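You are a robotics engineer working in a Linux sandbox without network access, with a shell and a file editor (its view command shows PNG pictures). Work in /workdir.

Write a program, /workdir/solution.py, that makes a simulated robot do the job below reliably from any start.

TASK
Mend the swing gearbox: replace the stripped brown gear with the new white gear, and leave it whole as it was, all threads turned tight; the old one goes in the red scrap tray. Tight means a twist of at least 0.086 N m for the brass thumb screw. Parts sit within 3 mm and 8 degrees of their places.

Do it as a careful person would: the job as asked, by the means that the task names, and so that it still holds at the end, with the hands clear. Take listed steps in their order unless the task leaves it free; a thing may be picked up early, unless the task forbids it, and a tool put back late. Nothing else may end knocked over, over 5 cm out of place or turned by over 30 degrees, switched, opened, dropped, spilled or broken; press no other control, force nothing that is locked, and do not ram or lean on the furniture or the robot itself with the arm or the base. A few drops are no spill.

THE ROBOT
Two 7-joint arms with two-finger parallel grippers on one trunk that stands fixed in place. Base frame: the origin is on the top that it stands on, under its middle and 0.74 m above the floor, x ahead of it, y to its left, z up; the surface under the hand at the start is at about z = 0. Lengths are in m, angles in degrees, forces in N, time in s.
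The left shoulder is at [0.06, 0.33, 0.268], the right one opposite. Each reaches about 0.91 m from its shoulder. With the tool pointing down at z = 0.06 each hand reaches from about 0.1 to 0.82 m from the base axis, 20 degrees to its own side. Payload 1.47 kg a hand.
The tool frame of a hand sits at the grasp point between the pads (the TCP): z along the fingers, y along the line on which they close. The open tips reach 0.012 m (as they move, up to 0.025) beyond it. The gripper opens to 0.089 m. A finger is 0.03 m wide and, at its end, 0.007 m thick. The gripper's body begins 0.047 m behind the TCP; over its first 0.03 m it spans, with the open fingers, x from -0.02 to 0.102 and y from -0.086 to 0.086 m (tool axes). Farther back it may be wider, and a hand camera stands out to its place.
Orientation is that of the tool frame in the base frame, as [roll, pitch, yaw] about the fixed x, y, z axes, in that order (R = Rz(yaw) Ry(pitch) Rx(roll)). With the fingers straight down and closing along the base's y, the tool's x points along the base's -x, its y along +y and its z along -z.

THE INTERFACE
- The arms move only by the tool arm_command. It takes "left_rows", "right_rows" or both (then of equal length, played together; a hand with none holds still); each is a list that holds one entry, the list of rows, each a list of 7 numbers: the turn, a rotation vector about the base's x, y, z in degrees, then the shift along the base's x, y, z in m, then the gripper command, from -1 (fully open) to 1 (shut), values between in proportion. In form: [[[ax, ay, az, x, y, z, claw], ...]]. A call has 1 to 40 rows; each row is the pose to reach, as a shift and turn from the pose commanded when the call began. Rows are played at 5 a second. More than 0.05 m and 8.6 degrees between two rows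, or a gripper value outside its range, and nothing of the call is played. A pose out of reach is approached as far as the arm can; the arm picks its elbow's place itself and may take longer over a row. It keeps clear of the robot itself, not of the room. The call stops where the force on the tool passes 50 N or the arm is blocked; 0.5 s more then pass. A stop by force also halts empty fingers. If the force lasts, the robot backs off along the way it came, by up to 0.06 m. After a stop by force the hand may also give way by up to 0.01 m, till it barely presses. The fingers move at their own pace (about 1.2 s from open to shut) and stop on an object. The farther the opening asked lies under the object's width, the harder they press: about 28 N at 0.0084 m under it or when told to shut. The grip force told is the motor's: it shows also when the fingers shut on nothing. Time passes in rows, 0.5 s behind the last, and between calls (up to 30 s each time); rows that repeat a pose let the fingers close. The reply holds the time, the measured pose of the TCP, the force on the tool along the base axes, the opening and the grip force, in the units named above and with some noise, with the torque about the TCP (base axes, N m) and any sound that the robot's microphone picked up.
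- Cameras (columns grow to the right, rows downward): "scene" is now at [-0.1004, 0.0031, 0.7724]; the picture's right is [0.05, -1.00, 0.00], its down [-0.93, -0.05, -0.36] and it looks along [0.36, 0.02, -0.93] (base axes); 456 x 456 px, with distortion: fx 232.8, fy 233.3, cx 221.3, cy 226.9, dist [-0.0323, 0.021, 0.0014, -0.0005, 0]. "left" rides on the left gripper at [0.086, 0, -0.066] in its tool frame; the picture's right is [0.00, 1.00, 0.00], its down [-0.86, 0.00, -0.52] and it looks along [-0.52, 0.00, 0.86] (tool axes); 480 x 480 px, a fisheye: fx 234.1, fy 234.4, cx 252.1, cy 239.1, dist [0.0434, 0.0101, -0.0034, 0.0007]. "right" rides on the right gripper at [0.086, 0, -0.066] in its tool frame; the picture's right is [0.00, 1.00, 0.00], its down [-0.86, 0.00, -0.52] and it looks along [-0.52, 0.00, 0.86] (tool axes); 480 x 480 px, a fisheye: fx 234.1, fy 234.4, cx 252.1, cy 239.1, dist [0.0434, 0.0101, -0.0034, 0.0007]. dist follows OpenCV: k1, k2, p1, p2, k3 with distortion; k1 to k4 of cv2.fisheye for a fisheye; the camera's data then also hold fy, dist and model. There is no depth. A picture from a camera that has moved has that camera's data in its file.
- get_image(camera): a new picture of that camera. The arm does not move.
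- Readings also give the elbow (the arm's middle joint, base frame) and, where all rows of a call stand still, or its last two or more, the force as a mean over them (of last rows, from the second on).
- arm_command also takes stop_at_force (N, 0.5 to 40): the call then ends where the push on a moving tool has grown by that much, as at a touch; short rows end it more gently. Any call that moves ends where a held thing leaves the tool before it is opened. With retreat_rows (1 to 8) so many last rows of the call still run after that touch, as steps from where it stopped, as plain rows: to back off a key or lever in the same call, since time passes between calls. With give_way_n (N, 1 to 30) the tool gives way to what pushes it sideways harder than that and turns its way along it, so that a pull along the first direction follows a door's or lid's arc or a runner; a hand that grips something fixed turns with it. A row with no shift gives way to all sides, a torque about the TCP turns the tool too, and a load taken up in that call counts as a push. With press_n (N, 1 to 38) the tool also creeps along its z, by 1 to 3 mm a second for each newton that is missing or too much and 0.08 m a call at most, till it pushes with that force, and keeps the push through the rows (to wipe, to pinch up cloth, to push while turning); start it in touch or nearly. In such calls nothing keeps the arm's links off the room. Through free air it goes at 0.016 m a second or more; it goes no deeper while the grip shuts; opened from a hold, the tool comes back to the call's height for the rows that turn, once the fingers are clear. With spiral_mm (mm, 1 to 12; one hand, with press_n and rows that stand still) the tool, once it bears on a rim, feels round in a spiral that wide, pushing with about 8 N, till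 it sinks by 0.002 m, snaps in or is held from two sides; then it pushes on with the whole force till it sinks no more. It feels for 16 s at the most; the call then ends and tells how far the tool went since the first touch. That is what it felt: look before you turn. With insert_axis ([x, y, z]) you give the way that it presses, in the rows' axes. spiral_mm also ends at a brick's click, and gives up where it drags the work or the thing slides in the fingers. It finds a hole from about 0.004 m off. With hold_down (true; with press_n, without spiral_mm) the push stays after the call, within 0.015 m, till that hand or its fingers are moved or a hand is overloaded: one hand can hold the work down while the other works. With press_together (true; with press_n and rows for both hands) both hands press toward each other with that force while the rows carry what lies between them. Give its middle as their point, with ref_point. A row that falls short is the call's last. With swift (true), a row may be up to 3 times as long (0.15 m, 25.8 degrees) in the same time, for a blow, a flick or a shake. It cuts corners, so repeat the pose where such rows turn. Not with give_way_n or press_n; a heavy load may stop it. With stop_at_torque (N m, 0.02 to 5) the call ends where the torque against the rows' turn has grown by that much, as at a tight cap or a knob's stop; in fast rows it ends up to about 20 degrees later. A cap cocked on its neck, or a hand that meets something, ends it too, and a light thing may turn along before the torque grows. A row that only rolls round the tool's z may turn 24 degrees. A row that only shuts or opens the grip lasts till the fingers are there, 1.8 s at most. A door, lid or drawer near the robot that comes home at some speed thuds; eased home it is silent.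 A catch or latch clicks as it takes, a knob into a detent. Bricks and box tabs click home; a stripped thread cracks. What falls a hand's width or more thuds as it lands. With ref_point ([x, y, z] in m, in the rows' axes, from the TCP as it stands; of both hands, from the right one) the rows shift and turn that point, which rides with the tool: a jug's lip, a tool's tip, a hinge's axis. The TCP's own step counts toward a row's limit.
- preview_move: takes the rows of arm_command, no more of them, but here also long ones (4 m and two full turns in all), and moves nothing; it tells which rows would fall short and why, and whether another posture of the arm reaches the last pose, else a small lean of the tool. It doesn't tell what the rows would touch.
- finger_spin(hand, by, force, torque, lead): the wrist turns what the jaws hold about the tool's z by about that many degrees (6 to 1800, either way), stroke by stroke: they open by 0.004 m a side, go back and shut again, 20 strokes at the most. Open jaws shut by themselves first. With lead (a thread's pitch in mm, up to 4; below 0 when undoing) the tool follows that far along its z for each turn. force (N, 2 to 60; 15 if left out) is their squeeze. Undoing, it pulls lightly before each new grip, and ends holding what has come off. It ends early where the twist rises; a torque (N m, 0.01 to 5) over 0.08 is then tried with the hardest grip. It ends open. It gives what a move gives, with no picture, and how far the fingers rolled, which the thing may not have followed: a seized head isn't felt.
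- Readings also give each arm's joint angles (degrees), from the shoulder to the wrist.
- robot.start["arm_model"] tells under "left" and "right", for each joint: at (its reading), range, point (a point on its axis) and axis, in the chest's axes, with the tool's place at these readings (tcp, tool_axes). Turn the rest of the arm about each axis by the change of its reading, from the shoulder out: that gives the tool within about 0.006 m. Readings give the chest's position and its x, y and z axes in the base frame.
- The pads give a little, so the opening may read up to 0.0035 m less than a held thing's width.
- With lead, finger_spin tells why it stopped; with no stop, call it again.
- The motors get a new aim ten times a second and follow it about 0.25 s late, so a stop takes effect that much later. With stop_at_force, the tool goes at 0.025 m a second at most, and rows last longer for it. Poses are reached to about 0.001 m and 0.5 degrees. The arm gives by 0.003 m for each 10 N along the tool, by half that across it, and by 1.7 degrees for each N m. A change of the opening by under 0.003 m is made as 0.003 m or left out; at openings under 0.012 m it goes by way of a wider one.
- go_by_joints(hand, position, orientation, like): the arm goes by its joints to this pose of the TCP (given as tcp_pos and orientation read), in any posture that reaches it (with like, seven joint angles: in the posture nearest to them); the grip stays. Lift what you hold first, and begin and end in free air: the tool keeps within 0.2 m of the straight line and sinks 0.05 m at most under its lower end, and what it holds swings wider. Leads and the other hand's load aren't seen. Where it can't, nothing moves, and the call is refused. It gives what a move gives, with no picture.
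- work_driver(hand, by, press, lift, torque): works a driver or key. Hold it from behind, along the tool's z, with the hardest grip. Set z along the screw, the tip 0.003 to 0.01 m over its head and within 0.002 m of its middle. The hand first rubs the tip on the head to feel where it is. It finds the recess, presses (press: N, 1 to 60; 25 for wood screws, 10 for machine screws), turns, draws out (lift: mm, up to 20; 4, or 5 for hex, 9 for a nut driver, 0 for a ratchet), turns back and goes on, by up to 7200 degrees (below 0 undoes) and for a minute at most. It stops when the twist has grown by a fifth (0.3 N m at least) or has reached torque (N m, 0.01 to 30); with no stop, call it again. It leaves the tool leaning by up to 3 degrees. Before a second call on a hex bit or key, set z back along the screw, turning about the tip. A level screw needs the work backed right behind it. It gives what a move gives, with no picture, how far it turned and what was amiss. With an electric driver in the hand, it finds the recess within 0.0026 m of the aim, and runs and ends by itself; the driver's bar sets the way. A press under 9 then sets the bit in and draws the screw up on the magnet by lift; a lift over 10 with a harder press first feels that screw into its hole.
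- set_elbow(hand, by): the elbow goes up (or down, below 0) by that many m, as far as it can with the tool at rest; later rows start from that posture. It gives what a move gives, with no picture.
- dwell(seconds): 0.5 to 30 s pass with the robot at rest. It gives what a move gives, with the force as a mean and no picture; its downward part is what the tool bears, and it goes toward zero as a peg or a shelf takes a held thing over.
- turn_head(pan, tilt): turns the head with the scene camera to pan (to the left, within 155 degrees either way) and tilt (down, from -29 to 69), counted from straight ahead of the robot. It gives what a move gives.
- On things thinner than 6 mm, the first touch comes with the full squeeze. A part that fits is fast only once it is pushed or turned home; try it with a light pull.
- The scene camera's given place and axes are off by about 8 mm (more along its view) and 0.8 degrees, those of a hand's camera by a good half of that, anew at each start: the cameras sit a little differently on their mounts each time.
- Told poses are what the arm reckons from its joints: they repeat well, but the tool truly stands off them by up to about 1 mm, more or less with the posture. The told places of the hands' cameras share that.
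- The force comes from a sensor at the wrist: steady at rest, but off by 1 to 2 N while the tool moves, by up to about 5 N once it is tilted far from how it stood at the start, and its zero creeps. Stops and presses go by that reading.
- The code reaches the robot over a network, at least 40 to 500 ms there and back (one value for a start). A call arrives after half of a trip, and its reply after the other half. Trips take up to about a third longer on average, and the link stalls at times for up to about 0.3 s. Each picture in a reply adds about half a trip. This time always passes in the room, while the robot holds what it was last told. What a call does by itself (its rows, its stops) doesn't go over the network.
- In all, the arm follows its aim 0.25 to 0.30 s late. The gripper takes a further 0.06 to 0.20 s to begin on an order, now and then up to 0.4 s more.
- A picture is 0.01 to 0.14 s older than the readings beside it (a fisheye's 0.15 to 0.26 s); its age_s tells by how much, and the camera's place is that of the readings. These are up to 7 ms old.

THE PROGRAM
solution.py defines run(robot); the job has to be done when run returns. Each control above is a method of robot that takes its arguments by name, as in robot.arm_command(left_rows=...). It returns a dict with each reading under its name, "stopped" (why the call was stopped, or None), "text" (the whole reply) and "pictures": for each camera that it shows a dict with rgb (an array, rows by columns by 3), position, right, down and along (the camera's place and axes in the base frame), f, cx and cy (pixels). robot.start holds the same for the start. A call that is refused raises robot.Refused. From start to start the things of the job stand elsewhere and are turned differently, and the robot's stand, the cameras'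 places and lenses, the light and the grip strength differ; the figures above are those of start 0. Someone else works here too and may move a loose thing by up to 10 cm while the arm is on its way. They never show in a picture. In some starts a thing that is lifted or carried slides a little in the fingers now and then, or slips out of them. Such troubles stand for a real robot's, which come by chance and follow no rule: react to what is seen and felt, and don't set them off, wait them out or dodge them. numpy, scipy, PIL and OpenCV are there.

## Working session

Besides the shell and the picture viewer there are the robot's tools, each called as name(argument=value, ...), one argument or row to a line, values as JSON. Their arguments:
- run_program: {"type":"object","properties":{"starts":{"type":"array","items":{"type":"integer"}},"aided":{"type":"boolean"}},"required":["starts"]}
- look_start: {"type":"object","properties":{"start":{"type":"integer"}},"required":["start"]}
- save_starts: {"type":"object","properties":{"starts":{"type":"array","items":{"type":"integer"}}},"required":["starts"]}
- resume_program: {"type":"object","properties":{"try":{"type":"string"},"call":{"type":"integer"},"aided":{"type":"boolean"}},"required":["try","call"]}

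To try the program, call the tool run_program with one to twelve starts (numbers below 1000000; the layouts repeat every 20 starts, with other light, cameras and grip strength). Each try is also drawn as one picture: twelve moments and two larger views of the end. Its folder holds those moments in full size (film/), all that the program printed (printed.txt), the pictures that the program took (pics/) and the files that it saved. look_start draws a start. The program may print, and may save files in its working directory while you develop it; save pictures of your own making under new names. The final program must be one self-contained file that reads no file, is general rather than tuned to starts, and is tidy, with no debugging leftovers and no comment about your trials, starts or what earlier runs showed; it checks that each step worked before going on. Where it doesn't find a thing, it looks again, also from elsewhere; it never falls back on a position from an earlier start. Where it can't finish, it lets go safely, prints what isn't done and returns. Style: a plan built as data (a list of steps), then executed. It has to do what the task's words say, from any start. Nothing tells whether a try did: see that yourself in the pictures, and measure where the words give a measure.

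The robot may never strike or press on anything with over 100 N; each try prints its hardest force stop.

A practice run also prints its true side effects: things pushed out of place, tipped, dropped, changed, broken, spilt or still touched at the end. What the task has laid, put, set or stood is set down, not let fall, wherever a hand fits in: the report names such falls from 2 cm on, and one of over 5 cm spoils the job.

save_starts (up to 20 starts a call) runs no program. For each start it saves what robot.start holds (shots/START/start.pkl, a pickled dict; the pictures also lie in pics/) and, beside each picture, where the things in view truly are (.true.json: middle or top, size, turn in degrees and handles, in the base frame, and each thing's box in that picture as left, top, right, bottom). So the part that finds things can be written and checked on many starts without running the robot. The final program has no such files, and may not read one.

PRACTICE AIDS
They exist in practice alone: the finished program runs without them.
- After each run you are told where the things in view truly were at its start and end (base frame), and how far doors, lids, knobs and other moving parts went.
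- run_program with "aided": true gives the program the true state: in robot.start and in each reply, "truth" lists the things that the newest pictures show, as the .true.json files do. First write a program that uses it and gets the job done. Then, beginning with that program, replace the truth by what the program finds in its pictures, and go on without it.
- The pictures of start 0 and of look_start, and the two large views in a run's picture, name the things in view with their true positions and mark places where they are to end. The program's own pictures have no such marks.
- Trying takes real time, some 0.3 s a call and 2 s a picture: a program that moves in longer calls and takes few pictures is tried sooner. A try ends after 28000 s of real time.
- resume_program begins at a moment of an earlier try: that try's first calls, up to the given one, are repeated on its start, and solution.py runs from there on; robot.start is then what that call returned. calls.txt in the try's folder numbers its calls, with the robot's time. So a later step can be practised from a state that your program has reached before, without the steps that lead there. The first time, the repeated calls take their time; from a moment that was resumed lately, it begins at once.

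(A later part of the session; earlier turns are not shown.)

View /workdir/dev/m89b.png

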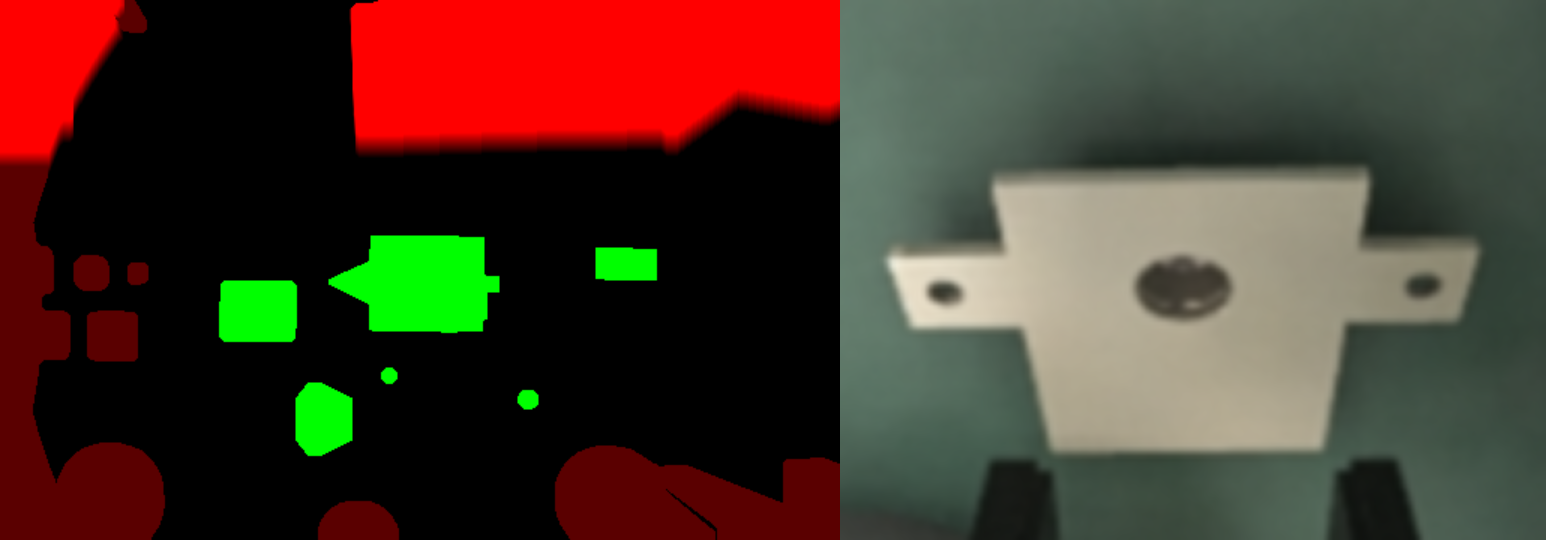

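```bash
cd /workdir; wc -l src/*.py; cat src/00_head.py src/10_shapes.py src/15_things.py
```

```text
  103 src/00_head.py
  116 src/10_shapes.py
  147 src/15_things.py
  224 src/20_view.py
  318 src/30_bench.py
  170 src/40_arm.py
  320 src/50_planner.py
  443 src/60_mender.py
   41 src/70_plan.py
 1882 total
"""Mend the swing gearbox: swap the stripped brown gear for the new white one.

The right arm does the job. Its hand camera finds every thing by laying the outline of a
simple solid model on the edges in the picture. Lengths are in m, angles in degrees and
poses are 4 x 4 matrices in the robot's base frame.
"""
from contextlib import suppress
from dataclasses import dataclass, replace
from functools import cached_property, lru_cache
from itertools import islice, product, takewhile

import cv2
import numpy as np
from scipy import ndimage
from scipy.spatial.transform import Rotation


class Trouble(Exception):
    """A step could not be done."""


class Mishap(Trouble):
    """Something went wrong that another try may put right."""


# ---------------------------------------------------------------------------- poses

def shift(x=0.0, y=0.0, z=0.0):
    pose = np.eye(4)
    pose[:3, 3] = x, y, z
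    return pose


def turn(x=0.0, y=0.0, z=0.0):
    """The pose that turns by this rotation vector."""
    pose = np.eye(4)
    pose[:3, :3] = cv2.Rodrigues(np.radians([x, y, z]))[0]
    return pose


def inverse(pose):
    return np.linalg.inv(pose)


def carried(pose, points):
    """Points of a frame, given in the frame that the pose is counted in."""
    return np.asarray(points, float) @ pose[:3, :3].T + pose[:3, 3]


def turn_between(a, b):
    """The rotation vector, about the base's axes, that leads from pose a to pose b."""
    return Rotation.from_matrix(b[:3, :3] @ a[:3, :3].T).as_rotvec(degrees=True)


def heading(pose):
    """Where the pose's x axis points, seen from above."""
    return float(np.degrees(np.arctan2(pose[1, 0], pose[0, 0])))


def lean(pose):
    """The angle between the pose's z axis and straight up."""
    return float(np.degrees(np.arccos(np.clip(pose[2, 2], -1, 1))))


def azimuth_of(pose):
    """Where the pose's z axis leans to, seen from above."""
    return heading(pose @ turn(y=-90))


def apart(a, b):
    """The distance between two poses, seen from above."""
    return float(np.linalg.norm(a[:2, 3] - b[:2, 3]))


def wrapped(angle):
    return (angle + 180.0) % 360.0 - 180.0


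def tool(stance):
    """The tool's pose for a stance (x, y, z, yaw, tilt).

    The fingers point down and the camera rides behind them, facing yaw. A tilt above 0 lowers the camera.
    """
    return shift(*stance[:3]) @ turn(z=stance[3]) @ turn(y=180.0 - stance[4])


def raised(stance, by):
    return stance + np.array([0, 0, by, 0, 0])


def facing(stance, yaw):
    return np.array([*stance[:3], yaw, stance[4]])


def between(a, b, step, angle=7.5):
    """Even steps from stance a, which is left out, to stance b."""
    count = max(1, int(np.ceil(max(np.linalg.norm((b - a)[:3]) / step, np.linalg.norm((b - a)[3:]) / angle))))
    return [a + (b - a) * (index + 1) / count for index in range(count)]


def ramp(value, low, high):
    return np.clip((value - low) / (high - low), 0, 1)


# ---------------------------------------------------------------------------- solid models

@dataclass
class Cylinder:
    radius: float
    low: float
    high: float
    x: float = 0.0
    y: float = 0.0

    def depth(self, points):
        """How deep the points lie inside; below 0 outside."""
        across = self.radius - np.hypot(points[:, 0] - self.x, points[:, 1] - self.y)
        return np.minimum(across, np.minimum(points[:, 2] - self.low, self.high - points[:, 2]))

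    def entry(self, eye, rays, trim):
        """How far along each ray it is met; infinite where it is missed."""
        offset = eye[:2] - (self.x, self.y)
        square = rays[:, 0] ** 2 + rays[:, 1] ** 2 + 1e-12
        middle = -(rays[:, :2] @ offset) / square
        half = middle ** 2 - (offset @ offset - (self.radius - trim) ** 2) / square
        ends = (np.array([[self.low + trim], [self.high - trim]]) - eye[2]) / (rays[:, 2] + 1e-12)
        first = np.maximum(middle - np.sqrt(np.abs(half)), ends.min(0))
        last = np.minimum(middle + np.sqrt(np.abs(half)), ends.max(0))
        return np.where((half > 0) & (first < last) & (last > 0), first, np.inf)

    def edges(self):
        return [circle(self.radius, z, self.x, self.y) for z in (self.low, self.high)]

    def flanks(self, eye):
        """The two lines along which its side turns out of sight."""
        offset = eye[:2] - (self.x, self.y)
        reach = np.linalg.norm(offset)
        if reach <= self.radius:
            return []
        angles = np.arctan2(offset[1], offset[0]) + np.arccos(self.radius / reach) * np.array([-1, 1])
        feet = np.c_[self.x + self.radius * np.cos(angles), self.y + self.radius * np.sin(angles)]
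        return [line([*foot, self.low], [*foot, self.high]) for foot in feet]


@dataclass
class Box:
    low: tuple
    high: tuple

    def depth(self, points):
        return np.minimum(points - self.low, self.high - points).min(1)

    def entry(self, eye, rays, trim):
        ends = (np.array([np.add(self.low, trim), np.subtract(self.high, trim)]) - eye)[:, None] / (rays + 1e-12)
        first, last = ends.min(0).max(1), ends.max(0).min(1)
        return np.where((first < last) & (last > 0), first, np.inf)

    def edges(self):
        corners = np.array([[x, y, z] for x, y, z in np.ndindex(2, 2, 2)])
        places = np.where(corners, self.high, self.low)
        return [line(places[i], places[j]) for i in range(8) for j in range(i)
                if np.abs(corners[i] - corners[j]).sum() == 1]

    def flanks(self, eye):
        return []


def circle(radius, z, x=0.0, y=0.0):
    """Points on a level circle, each followed by the circle's direction there."""
    angles = np.linspace(0, 2 * np.pi, int(np.clip(radius * 4000, 14, 48)), endpoint=False)
    cos, sin, flat = np.cos(angles), np.sin(angles), np.zeros_like(angles)
    return np.c_[x + radius * cos, y + radius * sin, z + flat, -sin, cos, flat]


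def line(a, b):
    """Points on a line, each followed by its direction."""
    way = np.subtract(b, a)
    length = np.linalg.norm(way)
    count = int(length / 0.002)
    shares = (np.arange(count)[:, None] + 0.5) / max(count, 1)
    return np.c_[a + shares * way, np.tile(way / length, (count, 1))]


class Shape:
    """A body made of cylinders and boxes, with the rims of its holes as marks."""

    def __init__(self, solids, marks=()):
        self.solids = solids
        edges = [self._outer(edge, solid) for solid in solids for edge in solid.edges()]
        self.edges = np.vstack([*edges, *marks])

    def _outer(self, edge, owner):
        for solid in self.solids:
            if solid is not owner:
                edge = edge[solid.depth(edge[:, :3]) < -1e-4]
        return edge

    def outline(self, eye):
        """All lines that may show as edges from the eye, hidden or not."""
        return np.vstack([self.edges, *(flank for solid in self.solids for flank in solid.flanks(eye))])

    def entry(self, pose, rays, trim=0.0):
        """How far along rays from the origin the body at this pose is met."""
        eye, rays = inverse(pose)[:3, 3], rays @ pose[:3, :3]
        return np.min([solid.entry(eye, rays, trim) for solid in self.solids], axis=0)

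    def depth(self, pose, points):
        """How deep the points lie inside the body at this pose; below 0 outside."""
        points = carried(inverse(pose), points)
        return np.max([solid.depth(points) for solid in self.solids], axis=0)

    def points(self, pose):
        return carried(pose, self.edges[:, :3])


def gap_between(a, b):
    """The room between two bodies, each a shape with its pose; below 0 where they overlap."""
    return -max(a[0].depth(a[1], b[0].points(b[1])).max(), b[0].depth(b[1], a[0].points(a[1])).max())


# ---------------------------------------------------------------------------- the hand and the things

WIDEST = 0.089
SHOULDER = np.array([0.06, -0.33, 0.268])
OWN_BODY = Shape([Cylinder(0.06, 0, 0.32, *SHOULDER[:2]), Cylinder(0.045, 0, 0.5)])


def tip_reach(opening):
    """How far the fingertips stand beyond the TCP at this opening."""
    return float(np.interp(opening, [0, 0.012, 0.026, 0.035, 0.05, WIDEST],
                           [0.0245, 0.0253, 0.0253, 0.0246, 0.023, 0.0124]))


@lru_cache(maxsize=None)
def _hand_shape(opening, whole):
    tip, gap = tip_reach(opening), opening / 2
    solids = [Box((-0.02, -0.06, -0.09), (0.032, 0.06, -0.043))]
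    for inner, outer, end in ((0, 0.0075, tip), (0.004, 0.02, tip - 0.02), (0.004, 0.044, tip - 0.042)):
        solids += [Box((-0.015, gap + inner, -0.06), (0.015, gap + outer, end)),
                   Box((-0.015, -gap - outer, -0.06), (0.015, -gap - inner, end))]
    if whole:
        solids += [Box((0, -0.028, -0.11), (0.102, 0.028, -0.047)),
                   Cylinder(0.056, -0.17, -0.077), Cylinder(0.06, -0.26, -0.17)]
    return Shape(solids)


def hand_shape(opening, whole=False):
    """The hand in the tool frame: the whole of it, or only what its own camera sees."""
    return _hand_shape(round(opening, 3), whole)


@dataclass
class Hold:
    """A round section of a part for the pads: its middle on the axis, its width, and how far the tips reach past."""
    height: float
    width: float
    depth: float

    @property
    def opening(self):
        return self.width + 0.01


@dataclass
class Kind:
    """What a thing is like. Its frame stands at the foot of its axis, z up."""
    shape: Shape
    colour: str
    height: float
    radius: float
    rests: tuple = (0,)        # the leans at which it stays lying
    holds: tuple = ()          # the first is the one for fitting it
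    round: bool = True
    rights_itself: float = 0   # let go at up to this lean, it comes to stand
    stand: str = "mat"         # where it stands safely

    def resting(self, lean_angle, azimuth=0.0):
        """Its pose on the ground, with the middle of its axis over the origin and its top leaning to azimuth."""
        pose = turn(z=azimuth) @ turn(y=lean_angle) @ shift(z=-self.height / 2)
        lift = self.height / 2 if lean_angle % 180 == 0 else -self.shape.points(pose)[:, 2].min()
        return shift(z=lift) @ pose

    def resting_poses(self, step):
        """For each lean at which it rests, its poses on the ground this many degrees apart."""
        def azimuths(angle):
            return [0] if self.round and angle % 180 == 0 else range(0, 360, step)
        return [[self.resting(angle, azimuth) for azimuth in azimuths(angle)] for angle in self.rests]

    def middle(self, pose):
        return carried(pose, [0, 0, self.height / 2])


def gear_kind(colour, hub):
    shape = Shape([Cylinder(0.0127, 0.0002, 0.0096), Cylinder(hub / 2, 0.0096, 0.026)],
                  [circle(0.0034, 0.026), circle(0.0034, 0.0002)])
    return Kind(shape, colour, 0.026, 0.014, (0, 90, 109, 180), (Hold(0.021, hub, 0.0045), Hold(0.005, 0.025, 0.004)),
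                rights_itself=25)


EAR = 0.04           # from the shaft to each screw
PITCH = 0.0008
THREAD_TURNS = 5.6
BLOCK_HOLE = 0.022   # from the screw block's middle to each hole

NEW_GEAR = gear_kind("pale", 0.014)
OLD_GEAR = gear_kind("brown", 0.0133)
KNOB = Kind(Shape([Cylinder(0.0098, 0.0012, 0.0196)], [circle(0.0034, 0.0012)]),
            "dark", 0.02, 0.012, (0, 90, 180), (Hold(0.01, 0.0198, 0.008),), rights_itself=20)
SCREW = Kind(Shape([Cylinder(0.002, 0.001, 0.0082), Cylinder(0.0049, 0.0082, 0.0164),
                    Cylinder(0.0087, 0.0164, 0.0278)]),
             "brass", 0.028, 0.012, (0, 67, 90, 180), (Hold(0.022, 0.018, 0.0055), Hold(0.019, 0.018, 0.003)),
             stand="block")
COVER = Kind(Shape([Box((-0.028, -0.0503, 0), (0.028, 0.0237, 0.003)),
                    Box((-0.0482, -0.009, 0), (0.0482, 0.009, 0.003)), Cylinder(0.012, 0.003, 0.017)],
                   [circle(0.0033, 0.017), circle(0.0026, 0.003, -EAR), circle(0.0026, 0.003, EAR)]),
             "pale", 0.017, 0.045, holds=(Hold(0.01, 0.0235, 0.0053),), round=False)
BLOCK = Kind(Shape([Box((-0.04, -0.02, 0), (0.04, 0.02, 0.018))],
                   [circle(0.0027, 0.018, -BLOCK_HOLE), circle(0.0027, 0.018, BLOCK_HOLE)]),
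             "wood", 0.018, 0.035, round=False)
TRAY = Kind(Shape([Box((-0.05, -0.04, 0), (0.05, 0.04, 0.024))]), "red", 0.024, 0.05, round=False)
TRAY_WALLS = Shape([Box((-0.05, -0.04, 0), (0.05, 0.04, 0.004)),
                    Box((-0.05, -0.04, 0), (-0.046, 0.04, 0.024)), Box((0.046, -0.04, 0), (0.05, 0.04, 0.024)),
                    Box((-0.05, -0.04, 0), (0.05, -0.036, 0.024)), Box((-0.05, 0.036, 0), (0.05, 0.04, 0.024))])

# The gearbox's frame stands on the bench under the long shaft, x along the screws, y toward the motor.
STAND = Shape([Box((-0.045, -0.0448, 0), (0.0797, 0.1053, 0.022)),       # board
               Box((-0.0216, 0.055, 0.022), (0.0586, 0.069, 0.1006))])   # the motor's band
WORKS = Shape([Box((-0.028, -0.05, 0.022), (0.028, 0.024, 0.055)),       # case
               Cylinder(0.003, 0.055, 0.106),                            # long shaft
               Box((-0.028, -0.05, 0.055), (0.028, -0.047, 0.0715)),     # walls
               Box((-0.028, 0.021, 0.055), (0.028, 0.024, 0.0715)),
               Box((-0.028, -0.05, 0.055), (-0.025, 0.024, 0.0715)),
               Box((0.025, -0.05, 0.055), (0.028, 0.024, 0.0715)),
               Box((-0.048, -0.008, 0.055), (-0.025, 0.008, 0.0715)),    # threaded ears
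               Box((0.025, -0.008, 0.055), (0.048, 0.008, 0.0715)),
               Box((-0.004, 0.025, 0.022), (0.041, 0.036, 0.082)),       # motor
               Box((-0.014, 0.036, 0.022), (0.051, 0.098, 0.094)),
               Box((0.015, 0.098, 0.057), (0.022, 0.16, 0.065))])
FIXING_TABS = Shape([Box((0.007, -0.066, 0), (0.028, 0.126, 0.005))])
SHAFT_TOP = 0.106
COVER_TOP = 0.075


@dataclass(eq=False)
class Thing:
    name: str
    kind: Kind
    seat: np.ndarray = None    # its place in the gearbox's frame
    rise: float = 0.0          # how far above that it stands till it is pressed or screwed home
    pose: np.ndarray = None    # where it was last known to be
    nest: str = "loose"        # "seat", "block", "hand", "loose", or "fallen": loose and measured from all sides
    firm: bool = False         # pressed on or screwed in
    doubted: bool = False      # it fell, or a grip on it failed, since it was last measured
    missed_at: tuple = ()      # where a close look didn't show it
    blocked: tuple = ()        # the stances that the fingers couldn't get down to since it was last held

    @property
    def is_plain(self):
        """Whether one view is enough to tell how it stands."""
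        stands = self.kind is not SCREW and lean(self.pose) < 1 and self.pose[2, 3] < 0.005
        return self.nest == "seat" or not self.doubted and (self.nest != "loose" or stands)

    @property
    def body(self):
        return (TRAY_WALLS if self.kind is TRAY else self.kind.shape), self.pose
```

```bash
cd /workdir; cat src/20_view.py
```

```text
# ---------------------------------------------------------------------------- pictures

CELL = 0.002
CORNER = np.array([0.0, -0.64])
GRID = CORNER + CELL * np.stack(np.meshgrid(np.arange(360), np.arange(560), indexing="ij"), axis=-1)
GRID_HEIGHT = 0.01


def cells(points):
    """The index of the bench's grid under each point."""
    index = np.rint((np.asarray(points)[..., :2] - CORNER) / CELL).astype(int)
    return tuple(np.moveaxis(np.clip(index, 0, np.subtract(GRID.shape[:2], 1)), -1, 0))


def level(xy, z):
    return np.concatenate([xy, np.full((*xy.shape[:-1], 1), z)], axis=-1)


def camera_pose(picture):
    pose = shift(*picture["position"])
    pose[:3, :3] = Rotation.from_matrix(np.c_[picture["right"], picture["down"], picture["along"]]).as_matrix()
    return pose


def sample(image, pixels):
    pixels = pixels.astype(np.float32)
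    return cv2.remap(image, pixels[..., 0], pixels[..., 1], cv2.INTER_LINEAR)


class View:
    """A picture of the hand's fisheye camera.

    The mount is where the camera is meant to sit on the tool; the error is how far it sits off that.
    """

    def __init__(self, picture, opening, mount, error):
        self.rgb = cv2.GaussianBlur(picture["rgb"].astype(np.float32), (0, 0), 0.7)
        self.focal = np.array([picture["f"], picture["fy"]])
        self.centre = np.array([picture["cx"], picture["cy"]])
        self.lens = np.asarray(picture["dist"], float)
        self.told = camera_pose(picture)
        self.tool = self.told @ inverse(mount)
        self.hand = hand_shape(opening)
        self.correct(error)

    def correct(self, error):
        self.camera = self.told @ error
        self.to_camera = inverse(self.camera)

    def _bent(self, angle):
        return angle * np.polyval([*self.lens[::-1], 1.0], angle ** 2)

    def pixels(self, points):
        """The pixels of points that are given in the camera's frame."""
        aside = np.maximum(np.linalg.norm(points[..., :2], axis=-1, keepdims=True), 1e-9)
        angle = np.minimum(np.arctan2(aside, points[..., 2:]), 1.6)
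        return self.centre + self.focal * points[..., :2] * self._bent(angle) / aside

    def project(self, points):
        return self.pixels(carried(self.to_camera, points))

    def shows(self, points, hand_margin=0.0):
        """Which of these points of the camera's frame lie well within the picture and clear of the hand."""
        pixels = self.pixels(points)
        shown = np.all((pixels > 5) & (pixels < np.subtract(self.rgb.shape[1::-1], 6)), axis=-1)
        shown &= np.linalg.norm((pixels - self.centre) / self.focal, axis=-1) < 1.08
        shown[shown] = self.hand.entry(self.to_camera @ self.tool, points[shown], -hand_margin) > 1
        return shown

    @cached_property
    def shown(self):
        """Which cells of the bench's grid the picture shows."""
        return self.shows(carried(self.to_camera, level(GRID, GRID_HEIGHT)), 0.002)

    @cached_property
    def colours(self):
        """For each colour, how well each pixel fits it. Colours are judged against the green of the mat."""
        tones = np.log(self.rgb + 2)
        near = self.shown & (np.abs(GRID[..., 0] - 0.27) < 0.17) & (np.abs(GRID[..., 1] + 0.05) < 0.45)
        bench = sample(tones, self.project(level(GRID, GRID_HEIGHT)))[near if near.sum() > 500 else self.shown]
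        green = bench[:, 1] - bench[:, 0]
        tones = tones - np.median(bench[np.abs(green - np.percentile(green, 88)) < 0.06], axis=0)
        light, red, yellow = tones.mean(-1), tones[..., 0] - tones[..., 1], tones[..., 1] - tones[..., 2]
        mat = 1 - ramp(np.hypot(red, yellow), 0.07, 0.15)
        grey = (1 - mat) * ramp(red, 0.42, 0.34) * ramp(np.abs(yellow), 0.24, 0.16)
        return {
            "mat": mat * ramp(light, -1.3, -1.0),
            "pale": grey * ramp(light, -0.75, -0.25),
            "dark": np.maximum(grey * ramp(light, -0.05, -0.3), ramp(light, -0.8, -1.1) * ramp(yellow, 0.3, 0.2)),
            "brass": ramp(yellow, 0.42, 0.58) * ramp(red, 0.8, 0.7),
            "wood": ramp(red, 0.28, 0.36) * ramp(red, 0.62, 0.54) * ramp(yellow, 0.12, 0.2) * ramp(yellow, 0.6, 0.5),
            "brown": ramp(red, 0.4, 0.5) * ramp(yellow, 0.18, 0.32),
            "red": ramp(red, 0.6, 0.85) * ramp(yellow, 0.45, 0.3),
        }

    def top(self, colour, z=GRID_HEIGHT):
        """How well the picture fits a colour over the bench's grid, taken at height z."""
        return sample(self.colours[colour], self.project(level(GRID, z))) * self.shown

    def contour(self, scene, around=()):
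        """For each body of a scene in the camera's frame: its edge points in sight, with their directions."""
        blockers = [*scene, *((shape, self.to_camera @ pose) for shape, pose in around)]
        found = []
        for shape, pose in scene:
            outline = shape.outline(inverse(pose)[:3, 3])
            points = carried(pose, outline[:, :3])
            seen = self.shows(points, 0.0005)
            for other, other_pose in blockers:
                seen &= other.entry(other_pose, points, 0.00005) > 1
            found.append(outline[seen])
        return found

    def normals(self, outline, pose):
        """The pixels of outline points, and the picture's direction across the outline at each."""
        pixels = self.pixels(carried(pose, outline[:, :3]))
        along = self.pixels(carried(pose, outline[:, :3] + 1e-4 * outline[:, 3:])) - pixels
        along /= np.maximum(np.linalg.norm(along, axis=1, keepdims=True), 1e-9)
        return pixels, along[:, ::-1] * (1, -1)

    def contrast(self, pixels, normals, offsets):
        """The change of colour per pixel across each outline point, at these offsets from it."""
        def colours(at):
            spots = pixels[:, None] + normals[:, None] * at[None, :, None]
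            beside = normals[:, None, ::-1] * (0.8, -0.8)
            return sample(self.rgb, spots + beside) + sample(self.rgb, spots - beside)
        return np.linalg.norm(colours(offsets + 0.6) - colours(offsets - 0.6), axis=-1) / 2.4


@dataclass
class Fit:
    values: np.ndarray
    support: float = 0.0   # the share of the outline that lies on an edge
    count: int = 0         # the number of outline points in sight


def nearest_edges(view, pixels, normals, reach):
    """For each outline point: the offset of the likeliest edge within about reach pixels, and its weight."""
    offsets = np.arange(-2 * reach - 1, 2 * reach + 1.01, 0.5)
    contrast = view.contrast(pixels, normals, offsets)
    before, here, after = contrast[:, :-2], contrast[:, 1:-1], contrast[:, 2:]
    merit = np.where((here > before) & (here >= after), here / (here + 12), 0.0)
    merit *= np.exp(-0.5 * (offsets[1:-1] / reach) ** 2)
    best = np.arange(len(pixels)), merit.argmax(1)
    fine = 0.25 * (after - before)[best] / np.maximum((2 * here - before - after)[best], 1e-6)
    weight = np.where(merit[best] > 0, ramp(here[best], 2, 9), 0.0)
    return offsets[1:-1][best[1]] + np.clip(fine, -0.25, 0.25), weight


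def fit_outline(views, scene, start, spread, reaches=(3, 2, 1.5, 1, 1), around=()):
    """Moves the values from start till the outlines of scene(values, view) lie on the views' edges.

    The scene is a list of shapes with their poses in the camera's frame. Spread tells how far each
    value may be off. The bodies around, given in the base frame, only hide things.
    """
    start, spread = np.array(start, float), np.array(spread, float)
    fit = Fit(start)
    for reach in reaches:
        slopes, gaps, weights = [], [], []
        for view in views:
            bodies = scene(fit.values, view)
            nudged = [scene(fit.values + 0.01 * step, view) for step in np.diag(spread)]
            for index, outline in enumerate(view.contour(bodies, around)):
                if len(outline):
                    pixels, normals = view.normals(outline, bodies[index][1])
                    moves = [view.pixels(carried(other[index][1], outline[:, :3])) - pixels for other in nudged]
                    gap, weight = nearest_edges(view, pixels, normals, reach)
                    slopes.append(100 * np.sum(np.array(moves) * normals, axis=-1).T)
                    gaps.append(gap)
                    weights.append(weight)
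        if not gaps:
            return Fit(fit.values)
        slope, gap, weight = np.vstack(slopes), np.concatenate(gaps), np.concatenate(weights)
        step = np.zeros(len(start))
        for _ in range(6):
            trust = weight / (1 + ((gap - slope @ step) / (0.5 * reach)) ** 2) ** 2
            normal = slope.T @ (slope * trust[:, None]) + np.eye(len(start))
            step = np.linalg.solve(normal, slope.T @ (gap * trust) - (fit.values - start) / spread)
        fit = Fit(fit.values + step * spread, float(np.mean(weight * (np.abs(gap - slope @ step) < 0.8))), len(gap))
    return fit


def fit_pose(views, kind, pose, spread, around=(), reaches=(3, 2, 1.5, 1, 1)):
    """Refines a pose by shifts along and turns about the base's axes, within spread. Gives the pose and the fit."""
    middle = shift(*kind.middle(pose))
    rest = inverse(middle) @ pose
    free = np.nonzero(spread)[0]

    def placed(values):
        change = np.zeros(6)
        change[free] = values
        return shift(*change[:3]) @ middle @ turn(*change[3:]) @ rest

    fit = fit_outline(views, lambda values, view: [(kind.shape, view.to_camera @ placed(values))],
                      np.zeros(len(free)), np.array(spread)[free], reaches, around)
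    return placed(fit.values), fit


def colour_share(view, kind, pose, around=()):
    """How much of what would show of a thing at this pose has its colour."""
    corners = kind.shape.points(view.to_camera @ pose)
    pairs = np.random.default_rng(0).integers(len(corners), size=(2, 400))
    points = corners[pairs].mean(0)
    reach = kind.shape.entry(view.to_camera @ pose, points)
    seen = np.isfinite(reach) & view.shows(points)
    for shape, other in around:
        seen &= shape.entry(view.to_camera @ other, points) > reach
    if seen.sum() < 60:
        return 0.0
    return float(sample(view.colours[kind.colour], view.pixels(points[seen])[None]).mean())


def turned_by_bore(views, pose):
    """The knob's pose, turned end over end if the dark of its bore shows at the wrong end."""
    flipped = pose @ shift(z=KNOB.height) @ turn(y=180)
    vote = 0.0
    for view, (sign, end) in product(views, ((1, pose), (-1, flipped))):
        eye = carried(inverse(end), view.camera[:3, 3])
        rings = [carried(view.to_camera @ end, circle(radius, 0.0008)[:, :3]) for radius in (0.002, 0.0065)]
        if all(view.shows(ring).all() for ring in rings):
            bore, face = (sample(view.rgb, view.pixels(ring)[None]).sum(-1) for ring in rings)
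            vote += sign * ramp(-eye[2] / np.linalg.norm(eye), 0.25, 0.6) * (0.58 - bore.min() / (np.median(face) + 1))
    return flipped if vote < 0 else pose
```

```bash
cd /workdir; cat src/30_bench.py
```

```text
# ---------------------------------------------------------------------------- what is known of the bench

LOOK_ALIKE = [{"pale"}, {"brass", "brown"}]
SMALL = 0.03  # the height that a small unknown thing is taken to have


@dataclass
class Sighting:
    merit: float
    pose: np.ndarray
    nest: str = "loose"


class Bench:
    """The things on the bench and the room between them, as the pictures showed them."""

    def __init__(self):
        self.knob = Thing("knob", KNOB, shift(z=0.095), 0.0014)
        self.screws = [Thing(name, SCREW, shift(x, 0, 0.067), PITCH * THREAD_TURNS)
                       for name, x in (("near screw", -EAR), ("far screw", EAR))]
        self.cover = Thing("cover", COVER, shift(z=0.072))
        self.old_gear = Thing("brown gear", OLD_GEAR, shift(z=0.056))
        self.new_gear = Thing("white gear", NEW_GEAR, shift(z=0.056))
        self.block = Thing("screw block", BLOCK)
        self.tray = Thing("scrap tray", TRAY)
        self.things = [self.knob, *self.screws, self.cover, self.old_gear, self.new_gear, self.block, self.tray]
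        self.gearbox = None
        self.clutter = np.zeros(GRID.shape[:2])

    def seat_of(self, part):
        return self.gearbox @ part.seat

    def holes(self):
        """The poses of screws that stand in the block."""
        return [self.block.pose @ shift(side * BLOCK_HOLE, 0, 0.01) for side in (-1, 1)]

    def bodies(self, but=()):
        fixed = [] if self.gearbox is None else [(shape, self.gearbox) for shape in (STAND, WORKS, FIXING_TABS)]
        return fixed + [thing.body for thing in self.things
                        if thing.pose is not None and thing.nest != "hand" and thing not in but]

    def note(self, thing, sighting):
        """Takes in where a thing was seen. Screws that stand in the block go along with it."""
        if thing is self.block and thing.pose is not None:
            if abs(wrapped(heading(sighting.pose) - heading(thing.pose))) > 90:
                sighting.pose = sighting.pose @ turn(z=180)
            for screw in self.screws:
                if screw.nest == "block":
                    screw.pose = sighting.pose @ inverse(thing.pose) @ screw.pose
        thing.pose, thing.nest = sighting.pose, sighting.nest

    # -- room

    def map_out(self, views):
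        """Marks what these views show as bare mat, and gives everything unknown a height.

        What fills the far side is the leaflet, whose face leans back. All else is small.
        """
        known = ndimage.binary_dilation(self._footprints(), iterations=8)
        for view in views:
            known |= ndimage.binary_opening(view.top("mat", 0) > 0.6, iterations=2)
        taken = ndimage.binary_opening(~known, iterations=2)
        wide = ndimage.binary_opening(taken, np.ones((35, 35))) & (GRID[..., 0] > 0.3)
        tall = ndimage.binary_dilation(wide, np.ones((3, 3)), iterations=12, mask=taken)
        face = np.minimum(2.8 * CELL * np.cumsum(tall, axis=0), 0.275)
        self.clutter = ndimage.maximum_filter(np.where(tall, face, SMALL * taken), size=7)

    def _footprints(self, but=()):
        covered = np.zeros(GRID.shape[:2], np.uint8)
        for shape, pose in self.bodies(but):
            cv2.fillConvexPoly(covered, cv2.convexHull(np.c_[cells(shape.points(pose))[::-1]].astype(np.int32)), 1)
        return covered > 0

    def room(self, bodies, but=()):
        """The least room that these bodies leave to all that stands on the bench.

        Unknown things are drawn too wide and with steep sides, so a dip into them counts for less.
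        """
        least = 0.05
        for body in bodies:
            points = body[0].points(body[1])
            under = self.clutter[cells(points)]
            over = (points[:, 2] - under)[under > 0].min(initial=least)
            least = min(least, max(over, over / 4))
            low, high = points.min(0) - least, points.max(0) + least
            for other in self.bodies(but):
                corners = other[0].points(other[1])
                if np.all(corners.max(0) > low) and np.all(corners.min(0) < high):
                    least = min(least, gap_between(body, other))
        return least

    def bare_spots(self, part):
        """Places on the mat with room for a part, the handiest first."""
        size = np.hypot(*part.kind.shape.edges[:, :2].T).max()
        bare = CELL * ndimage.distance_transform_edt(~self._footprints([part]) & (self.clutter == 0)) - size
        reach = np.linalg.norm(GRID - SHOULDER[:2], axis=-1)
        merit = np.minimum(bare, 0.05) - 0.2 * np.linalg.norm(GRID - self.gearbox[:2, 3], axis=-1)
        merit = np.where(bare > 0.015, merit - 0.5 * np.abs(reach - np.clip(reach, 0.26, 0.45)), -1)
        spots = []
        while merit.max() > -1 and len(spots) < 6:
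            spots.append(GRID.reshape(-1, 2)[merit.argmax()])
            merit[np.linalg.norm(GRID - spots[-1], axis=-1) < 0.05] = -1
        return spots

    def avoid(self, pose):
        """Marks a place where something unknown was felt."""
        near = np.linalg.norm(GRID - pose[:2, 3], axis=-1) < 0.02
        self.clutter[near] = np.maximum(self.clutter[near], SMALL)

    def is_at(self, part, goal):
        if goal in ("seat", "block") or part.nest == "hand":
            return part.nest == goal
        middle = part.kind.middle(part.pose)
        return middle[2] < 0.02 if goal == "mat" else TRAY.shape.depth(self.tray.pose, middle[None])[0] > 0.003

    def _ground(self, thing, start, ray):
        """The height at which a ray meets something that the thing could lie on."""
        bearers = self.bodies(but=[other for other in self.things if other.kind.round or other is thing])
        reach = min(shape.entry(shift(*-start) @ pose, ray[None])[0] for shape, pose in bearers)
        return start[2] + reach * ray[2] if thing.kind.holds and np.isfinite(reach) else 0.0

    # -- finding things

    def find_gearbox(self, views):
        """Takes the gearbox to be where most of the views show it. False if none does."""
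        poses = [seen.pose for seen in map(self._gearbox_in, views) if seen.merit > 0.15]
        if poses:
            marks = np.array([carried(pose, [0, 0.05, 0]) for pose in poses])
            typical = poses[np.linalg.norm(marks - marks[:, None], axis=-1).sum(0).argmin()]
            self._set_gearbox(shift(*np.median(poses, axis=0)[:2, 3]) @ turn(z=heading(typical)))
        return bool(poses)

    @staticmethod
    def _gearbox_in(view):
        """The best match for a dark knob between two brass heads, over a pale cover."""
        def around(colour, z):
            return cv2.GaussianBlur(view.top(colour, z), (0, 0), 0.004 / CELL)
        brass, dark, pale = around("brass", 0.095), around("dark", 0.115), around("pale", 0.075)
        places = GRID[dark > 0.4]
        best = Sighting(0.0, None)
        for angle in range(-180, 180, 3) if len(places) else ():
            def at(x, y):
                return cells(places + carried(turn(z=angle), [x, y, 0])[:2])
            merit = (dark[at(0, 0)] * brass[at(-EAR, 0)] * brass[at(EAR, 0)]
                     * pale[at(-0.018, -0.04)] * pale[at(0.018, -0.04)])
            if merit.max() > best.merit:
                best = Sighting(float(merit.max()), shift(*places[merit.argmax()]) @ turn(z=angle))
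        return best

    def measure_gearbox(self, views):
        """Fits the closed gearbox and the camera's error on its mount to views from several sides."""
        parts = [self.knob, self.cover, *self.screws]

        def error(values):
            return shift(*values[3:6]) @ turn(*values[6:])

        def scene(values, view):
            box = inverse(view.told @ error(values)) @ shift(*values[:2]) @ turn(z=values[2])
            return [(STAND, box), *((part.kind.shape, box @ part.seat) for part in parts)]

        start = [*self.gearbox[:2, 3], heading(self.gearbox), *np.zeros(6)]
        spread = [0.008, 0.008, 4, 0.005, 0.005, 0.005, 0.6, 0.6, 0.6]
        fit = fit_outline(views, scene, start, spread, (14, 12, 10, 8, 6, 4, 3, 2, 1.5, 1, 1), [(WORKS, self.gearbox)])
        self._set_gearbox(shift(*fit.values[:2]) @ turn(z=fit.values[2]))
        return error(fit.values), fit.support

    def _set_gearbox(self, pose):
        self.gearbox = pose
        for part in (self.knob, self.cover, self.old_gear, *self.screws):
            part.pose, part.nest, part.firm = self.seat_of(part), "seat", part.kind in (KNOB, SCREW)

    def find(self, thing, view):
        """The likeliest sighting of a thing in a view, or None."""
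        around = self.bodies(but=[thing])
        sightings = [self._in_nest(thing, view, pose, nest, around) for pose, nest in self._nests(thing)]
        for place in self._peaks(thing.kind, view):
            sightings += self._loose(thing, view, place, around)
        sightings = [seen for seen in sightings if seen is not None and not self._is_other(thing, seen)]
        for seen in sightings:
            seen.merit -= 0.2 * sum(apart(seen.pose, missed) < 0.015 for missed in thing.missed_at)
            if thing.pose is not None:
                seen.merit += 0.2 * ramp(apart(seen.pose, thing.pose), 0.15, 0)
        return max((seen for seen in sightings if seen.merit > 1.1), key=lambda seen: seen.merit, default=None)

    def _nests(self, thing):
        if thing.seat is None:
            return []
        seat = self.seat_of(thing)
        nests = [(seat @ turn(z=angle), "seat") for angle in ((0,) if thing.kind.round else range(-24, 25, 4))]
        if thing.kind is SCREW:
            nests += [(seat @ shift(z=thing.rise), "seat"), *((hole, "block") for hole in self.holes())]
        if thing.nest == "fallen":
            nests.append((thing.pose, "fallen"))
        return nests

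    def _is_other(self, thing, seen):
        """Whether something else is known to be there."""
        middle = thing.kind.middle(seen.pose)
        loose = seen.nest == "loose"
        if loose and thing.pose is not None and self.clutter[cells(middle)] >= SMALL:
            return True
        if thing.kind.colour == "pale" and FIXING_TABS.depth(self.gearbox, middle[None] - (0, 0, 0.013))[0] > -0.003:
            return True
        return any(other is not thing and other.nest != "hand" and other.pose is not None
                   and (other.kind is thing.kind or loose and {other.kind.colour, thing.kind.colour} in LOOK_ALIKE)
                   and other.kind.shape.depth(other.pose, middle[None])[0] > -0.003 for other in self.things)

    def _in_nest(self, thing, view, pose, nest, around):
        """The sighting of a thing in one of its nests. A seat has to be seen from above, and a surprise clearly."""
        sight = view.camera[:3, 3] - pose[:3, 3]
        if np.linalg.norm(sight) > min(0.3, 2 * sight[2] if nest == "seat" else 0.3):
            return None
        kind = thing.kind
        spread = (0.0003, 0.0003, 0.002, 0, 0, 0 if kind.round else 3) if nest == "seat" else (0.002, 0.002, 0, 0, 0, 0)
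        found, fit = fit_pose([view], kind, pose, spread, around, (4, 3, 2, 1.5, 1, 1))
        share = colour_share(view, kind, found, around)
        if fit.count < 25 or fit.support < 0.35 or share < 0.45 or np.linalg.norm(found[:3, 3] - pose[:3, 3]) > 0.004:
            return None
        if abs(found[2, 3] - pose[2, 3]) < 0.001:
            found[2, 3] = pose[2, 3]
        merit = fit.support + share + 0.3
        surprise = thing.doubted or thing.pose is None or apart(thing.pose, pose) > 0.03
        return Sighting(merit, found, "loose" if surprise and merit < 1.75 else nest)

    @staticmethod
    def _peaks(kind, view):
        """Places of the grid where a patch of the thing's colour and size stands out."""
        colour = view.top(kind.colour)
        size = 0.6 * kind.radius / CELL
        response = cv2.GaussianBlur(colour, (0, 0), size) - cv2.GaussianBlur(colour, (0, 0), 2.5 * size)
        peaks = (response == ndimage.maximum_filter(response, int(3 * size))) & (response > 0.1)
        return GRID[peaks][np.argsort(-response[peaks])[:14]]

    def _loose(self, thing, view, place, around):
        """Sightings near a place of the grid, one for each way in which the thing may rest there."""
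        kind, eye = thing.kind, view.camera[:3, 3]
        ground = self._ground(thing, eye, np.append(place, GRID_HEIGHT) - eye)

        def on_ray(spot, z):
            return eye[:2] + (spot - eye[:2]) * (eye[2] - z) / (eye[2] - GRID_HEIGHT)

        half = int((1.5 * kind.radius + 0.018) / CELL * eye[2] / max(eye[2] - ground, 0.05))
        slack = int((0.4 * kind.radius + 0.006) / CELL)
        steps = CELL * np.arange(-half - slack, half + slack + 1)
        patch = level(place + np.stack(np.meshgrid(steps, steps, indexing="ij"), axis=-1), GRID_HEIGHT)
        shown = view.shows(carried(view.to_camera, patch), 0.001)
        colour, mat = (sample(view.colours[name], view.project(patch)) * shown for name in (kind.colour, "mat"))
        rays = (patch[slack:-slack, slack:-slack] - eye).reshape(-1, 3)
        sightings = []
        for rests in kind.resting_poses(15):
            matches = []
            for rest in shift(z=ground) @ rests:
                height = kind.middle(rest)[2]
                inner = np.isfinite(kind.shape.entry(shift(*-eye) @ shift(*on_ray(place, height)) @ rest, rays))
                inner = inner.reshape(2 * half + 1, -1).astype(np.float32)
                ring = cv2.dilate(inner, np.ones((7, 7))) - inner
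                if inner.sum() and ring.sum():
                    match = cv2.matchTemplate(colour, inner / inner.sum() - ring / ring.sum(), cv2.TM_CCORR)
                    i, j = np.unravel_index(match.argmax(), match.shape)
                    on_mat = np.sum(mat[i:i + len(ring), j:j + len(ring)] * ring) / ring.sum()
                    if match[i, j] > 0.3 and (ground > 0 or on_mat > 0.2):
                        spot = on_ray(place + CELL * np.array([i - slack, j - slack]), height)
                        matches.append((float(match[i, j]), shift(*spot) @ rest))
            for match, pose in sorted(matches, key=lambda pair: -pair[0])[:3]:
                spread = (0.003, 0.003, 0, 0, 0, 10 * (len(rests) > 1))
                pose, fit = fit_pose([view], kind, pose, spread, around, (4, 3, 2, 1.5, 1, 1))
                if fit.count >= 20 and fit.support > 0.3:
                    pose = turned_by_bore([view], pose) if kind is KNOB else pose
                    sightings.append(Sighting(match + fit.support, pose))
        return sightings

    def find_fallen(self, part, views):
        """The sighting of a part that may lie any way round, from close views on several sides, or None."""
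        kind, around = part.kind, self.bodies(but=[part])
        steps = np.arange(-0.016, 0.017, 0.002)
        points = kind.middle(part.pose) + np.stack(np.meshgrid(steps, steps, 1.5 * steps), axis=-1).reshape(-1, 3)
        agreed = np.ones(len(points))
        for view in views:
            blur = 0.4 * kind.radius * view.focal[0] / np.linalg.norm(kind.middle(part.pose) - view.camera[:3, 3])
            colour = cv2.GaussianBlur(view.colours[kind.colour], (0, 0), blur)
            agreed *= 0.1 + sample(colour, view.project(points)[None])[0]
        patch = points[agreed.argmax()]
        bulk = kind.shape.edges[:, :3].mean(0)

        def fitted(pose, tumbles, reaches):
            spread = (0.003, 0.003, 0.003, 12, 12, 12) if tumbles else (0.004, 0.004, 0, 0, 0, 12)
            pose, fit = fit_pose(views, kind, pose, spread, around, reaches)
            share = np.mean([colour_share(view, kind, pose, around) for view in views])
            return Sighting(fit.support * (fit.count > 50) + share + 0.1 * (not tumbles), pose, "fallen")

        def best_of(starts, tumbles):
            rough = sorted((fitted(pose, tumbles, (6, 4, 2)) for pose in starts), key=lambda seen: -seen.merit)
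            return [fitted(seen.pose, tumbles, (3, 2, 1.5, 1, 1)) for seen in rough[:6]]

        ground = self._ground(part, patch, np.array([0, 0, -1.0]))
        resting = [shift(*(patch - carried(rest, bulk))[:2], ground) @ rest
                   for rests in kind.resting_poses(30) for rest in rests]
        anyhow = [shift(*patch) @ turn(z=azimuth) @ turn(y=angle) @ shift(*-bulk) for angle in range(0, 181, 22)
                  for azimuth in np.linspace(0, 360, int(1 + 14 * np.sin(np.radians(angle))), endpoint=False)]
        if not kind.round:
            resting = [part.pose]
            anyhow = [shift(z=z) @ part.pose @ turn(x, y) for x, y, z in product((-20, 0, 20), (-20, 0, 20), (0, 0.01))]
        sightings = best_of(resting, False) + best_of([part.pose, *anyhow], True)
        if kind is KNOB:
            sightings = [replace(seen, pose=turned_by_bore(views, seen.pose)) for seen in sightings]
        return max((seen for seen in sightings if seen.merit > 1.1 and not self._is_other(part, seen)),
                   key=lambda seen: seen.merit, default=None)

    def follow(self, thing, view, load):
        """Refines the pose of a thing that lies half hidden under the hand. False if it is no longer there."""
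        around = [*self.bodies(but=[thing]), load]
        spread = (0.002, 0.002, 0, 0, 0, 2)
        pose, fit = fit_pose([view], thing.kind, thing.pose, spread, around, (5, 4, 3, 2, 1.5, 1, 1))
        if fit.support < 0.3 or apart(pose, thing.pose) > 0.005 or colour_share(view, thing.kind, pose, around) < 0.5:
            return False
        self.note(thing, Sighting(fit.support, pose))
        return True
```

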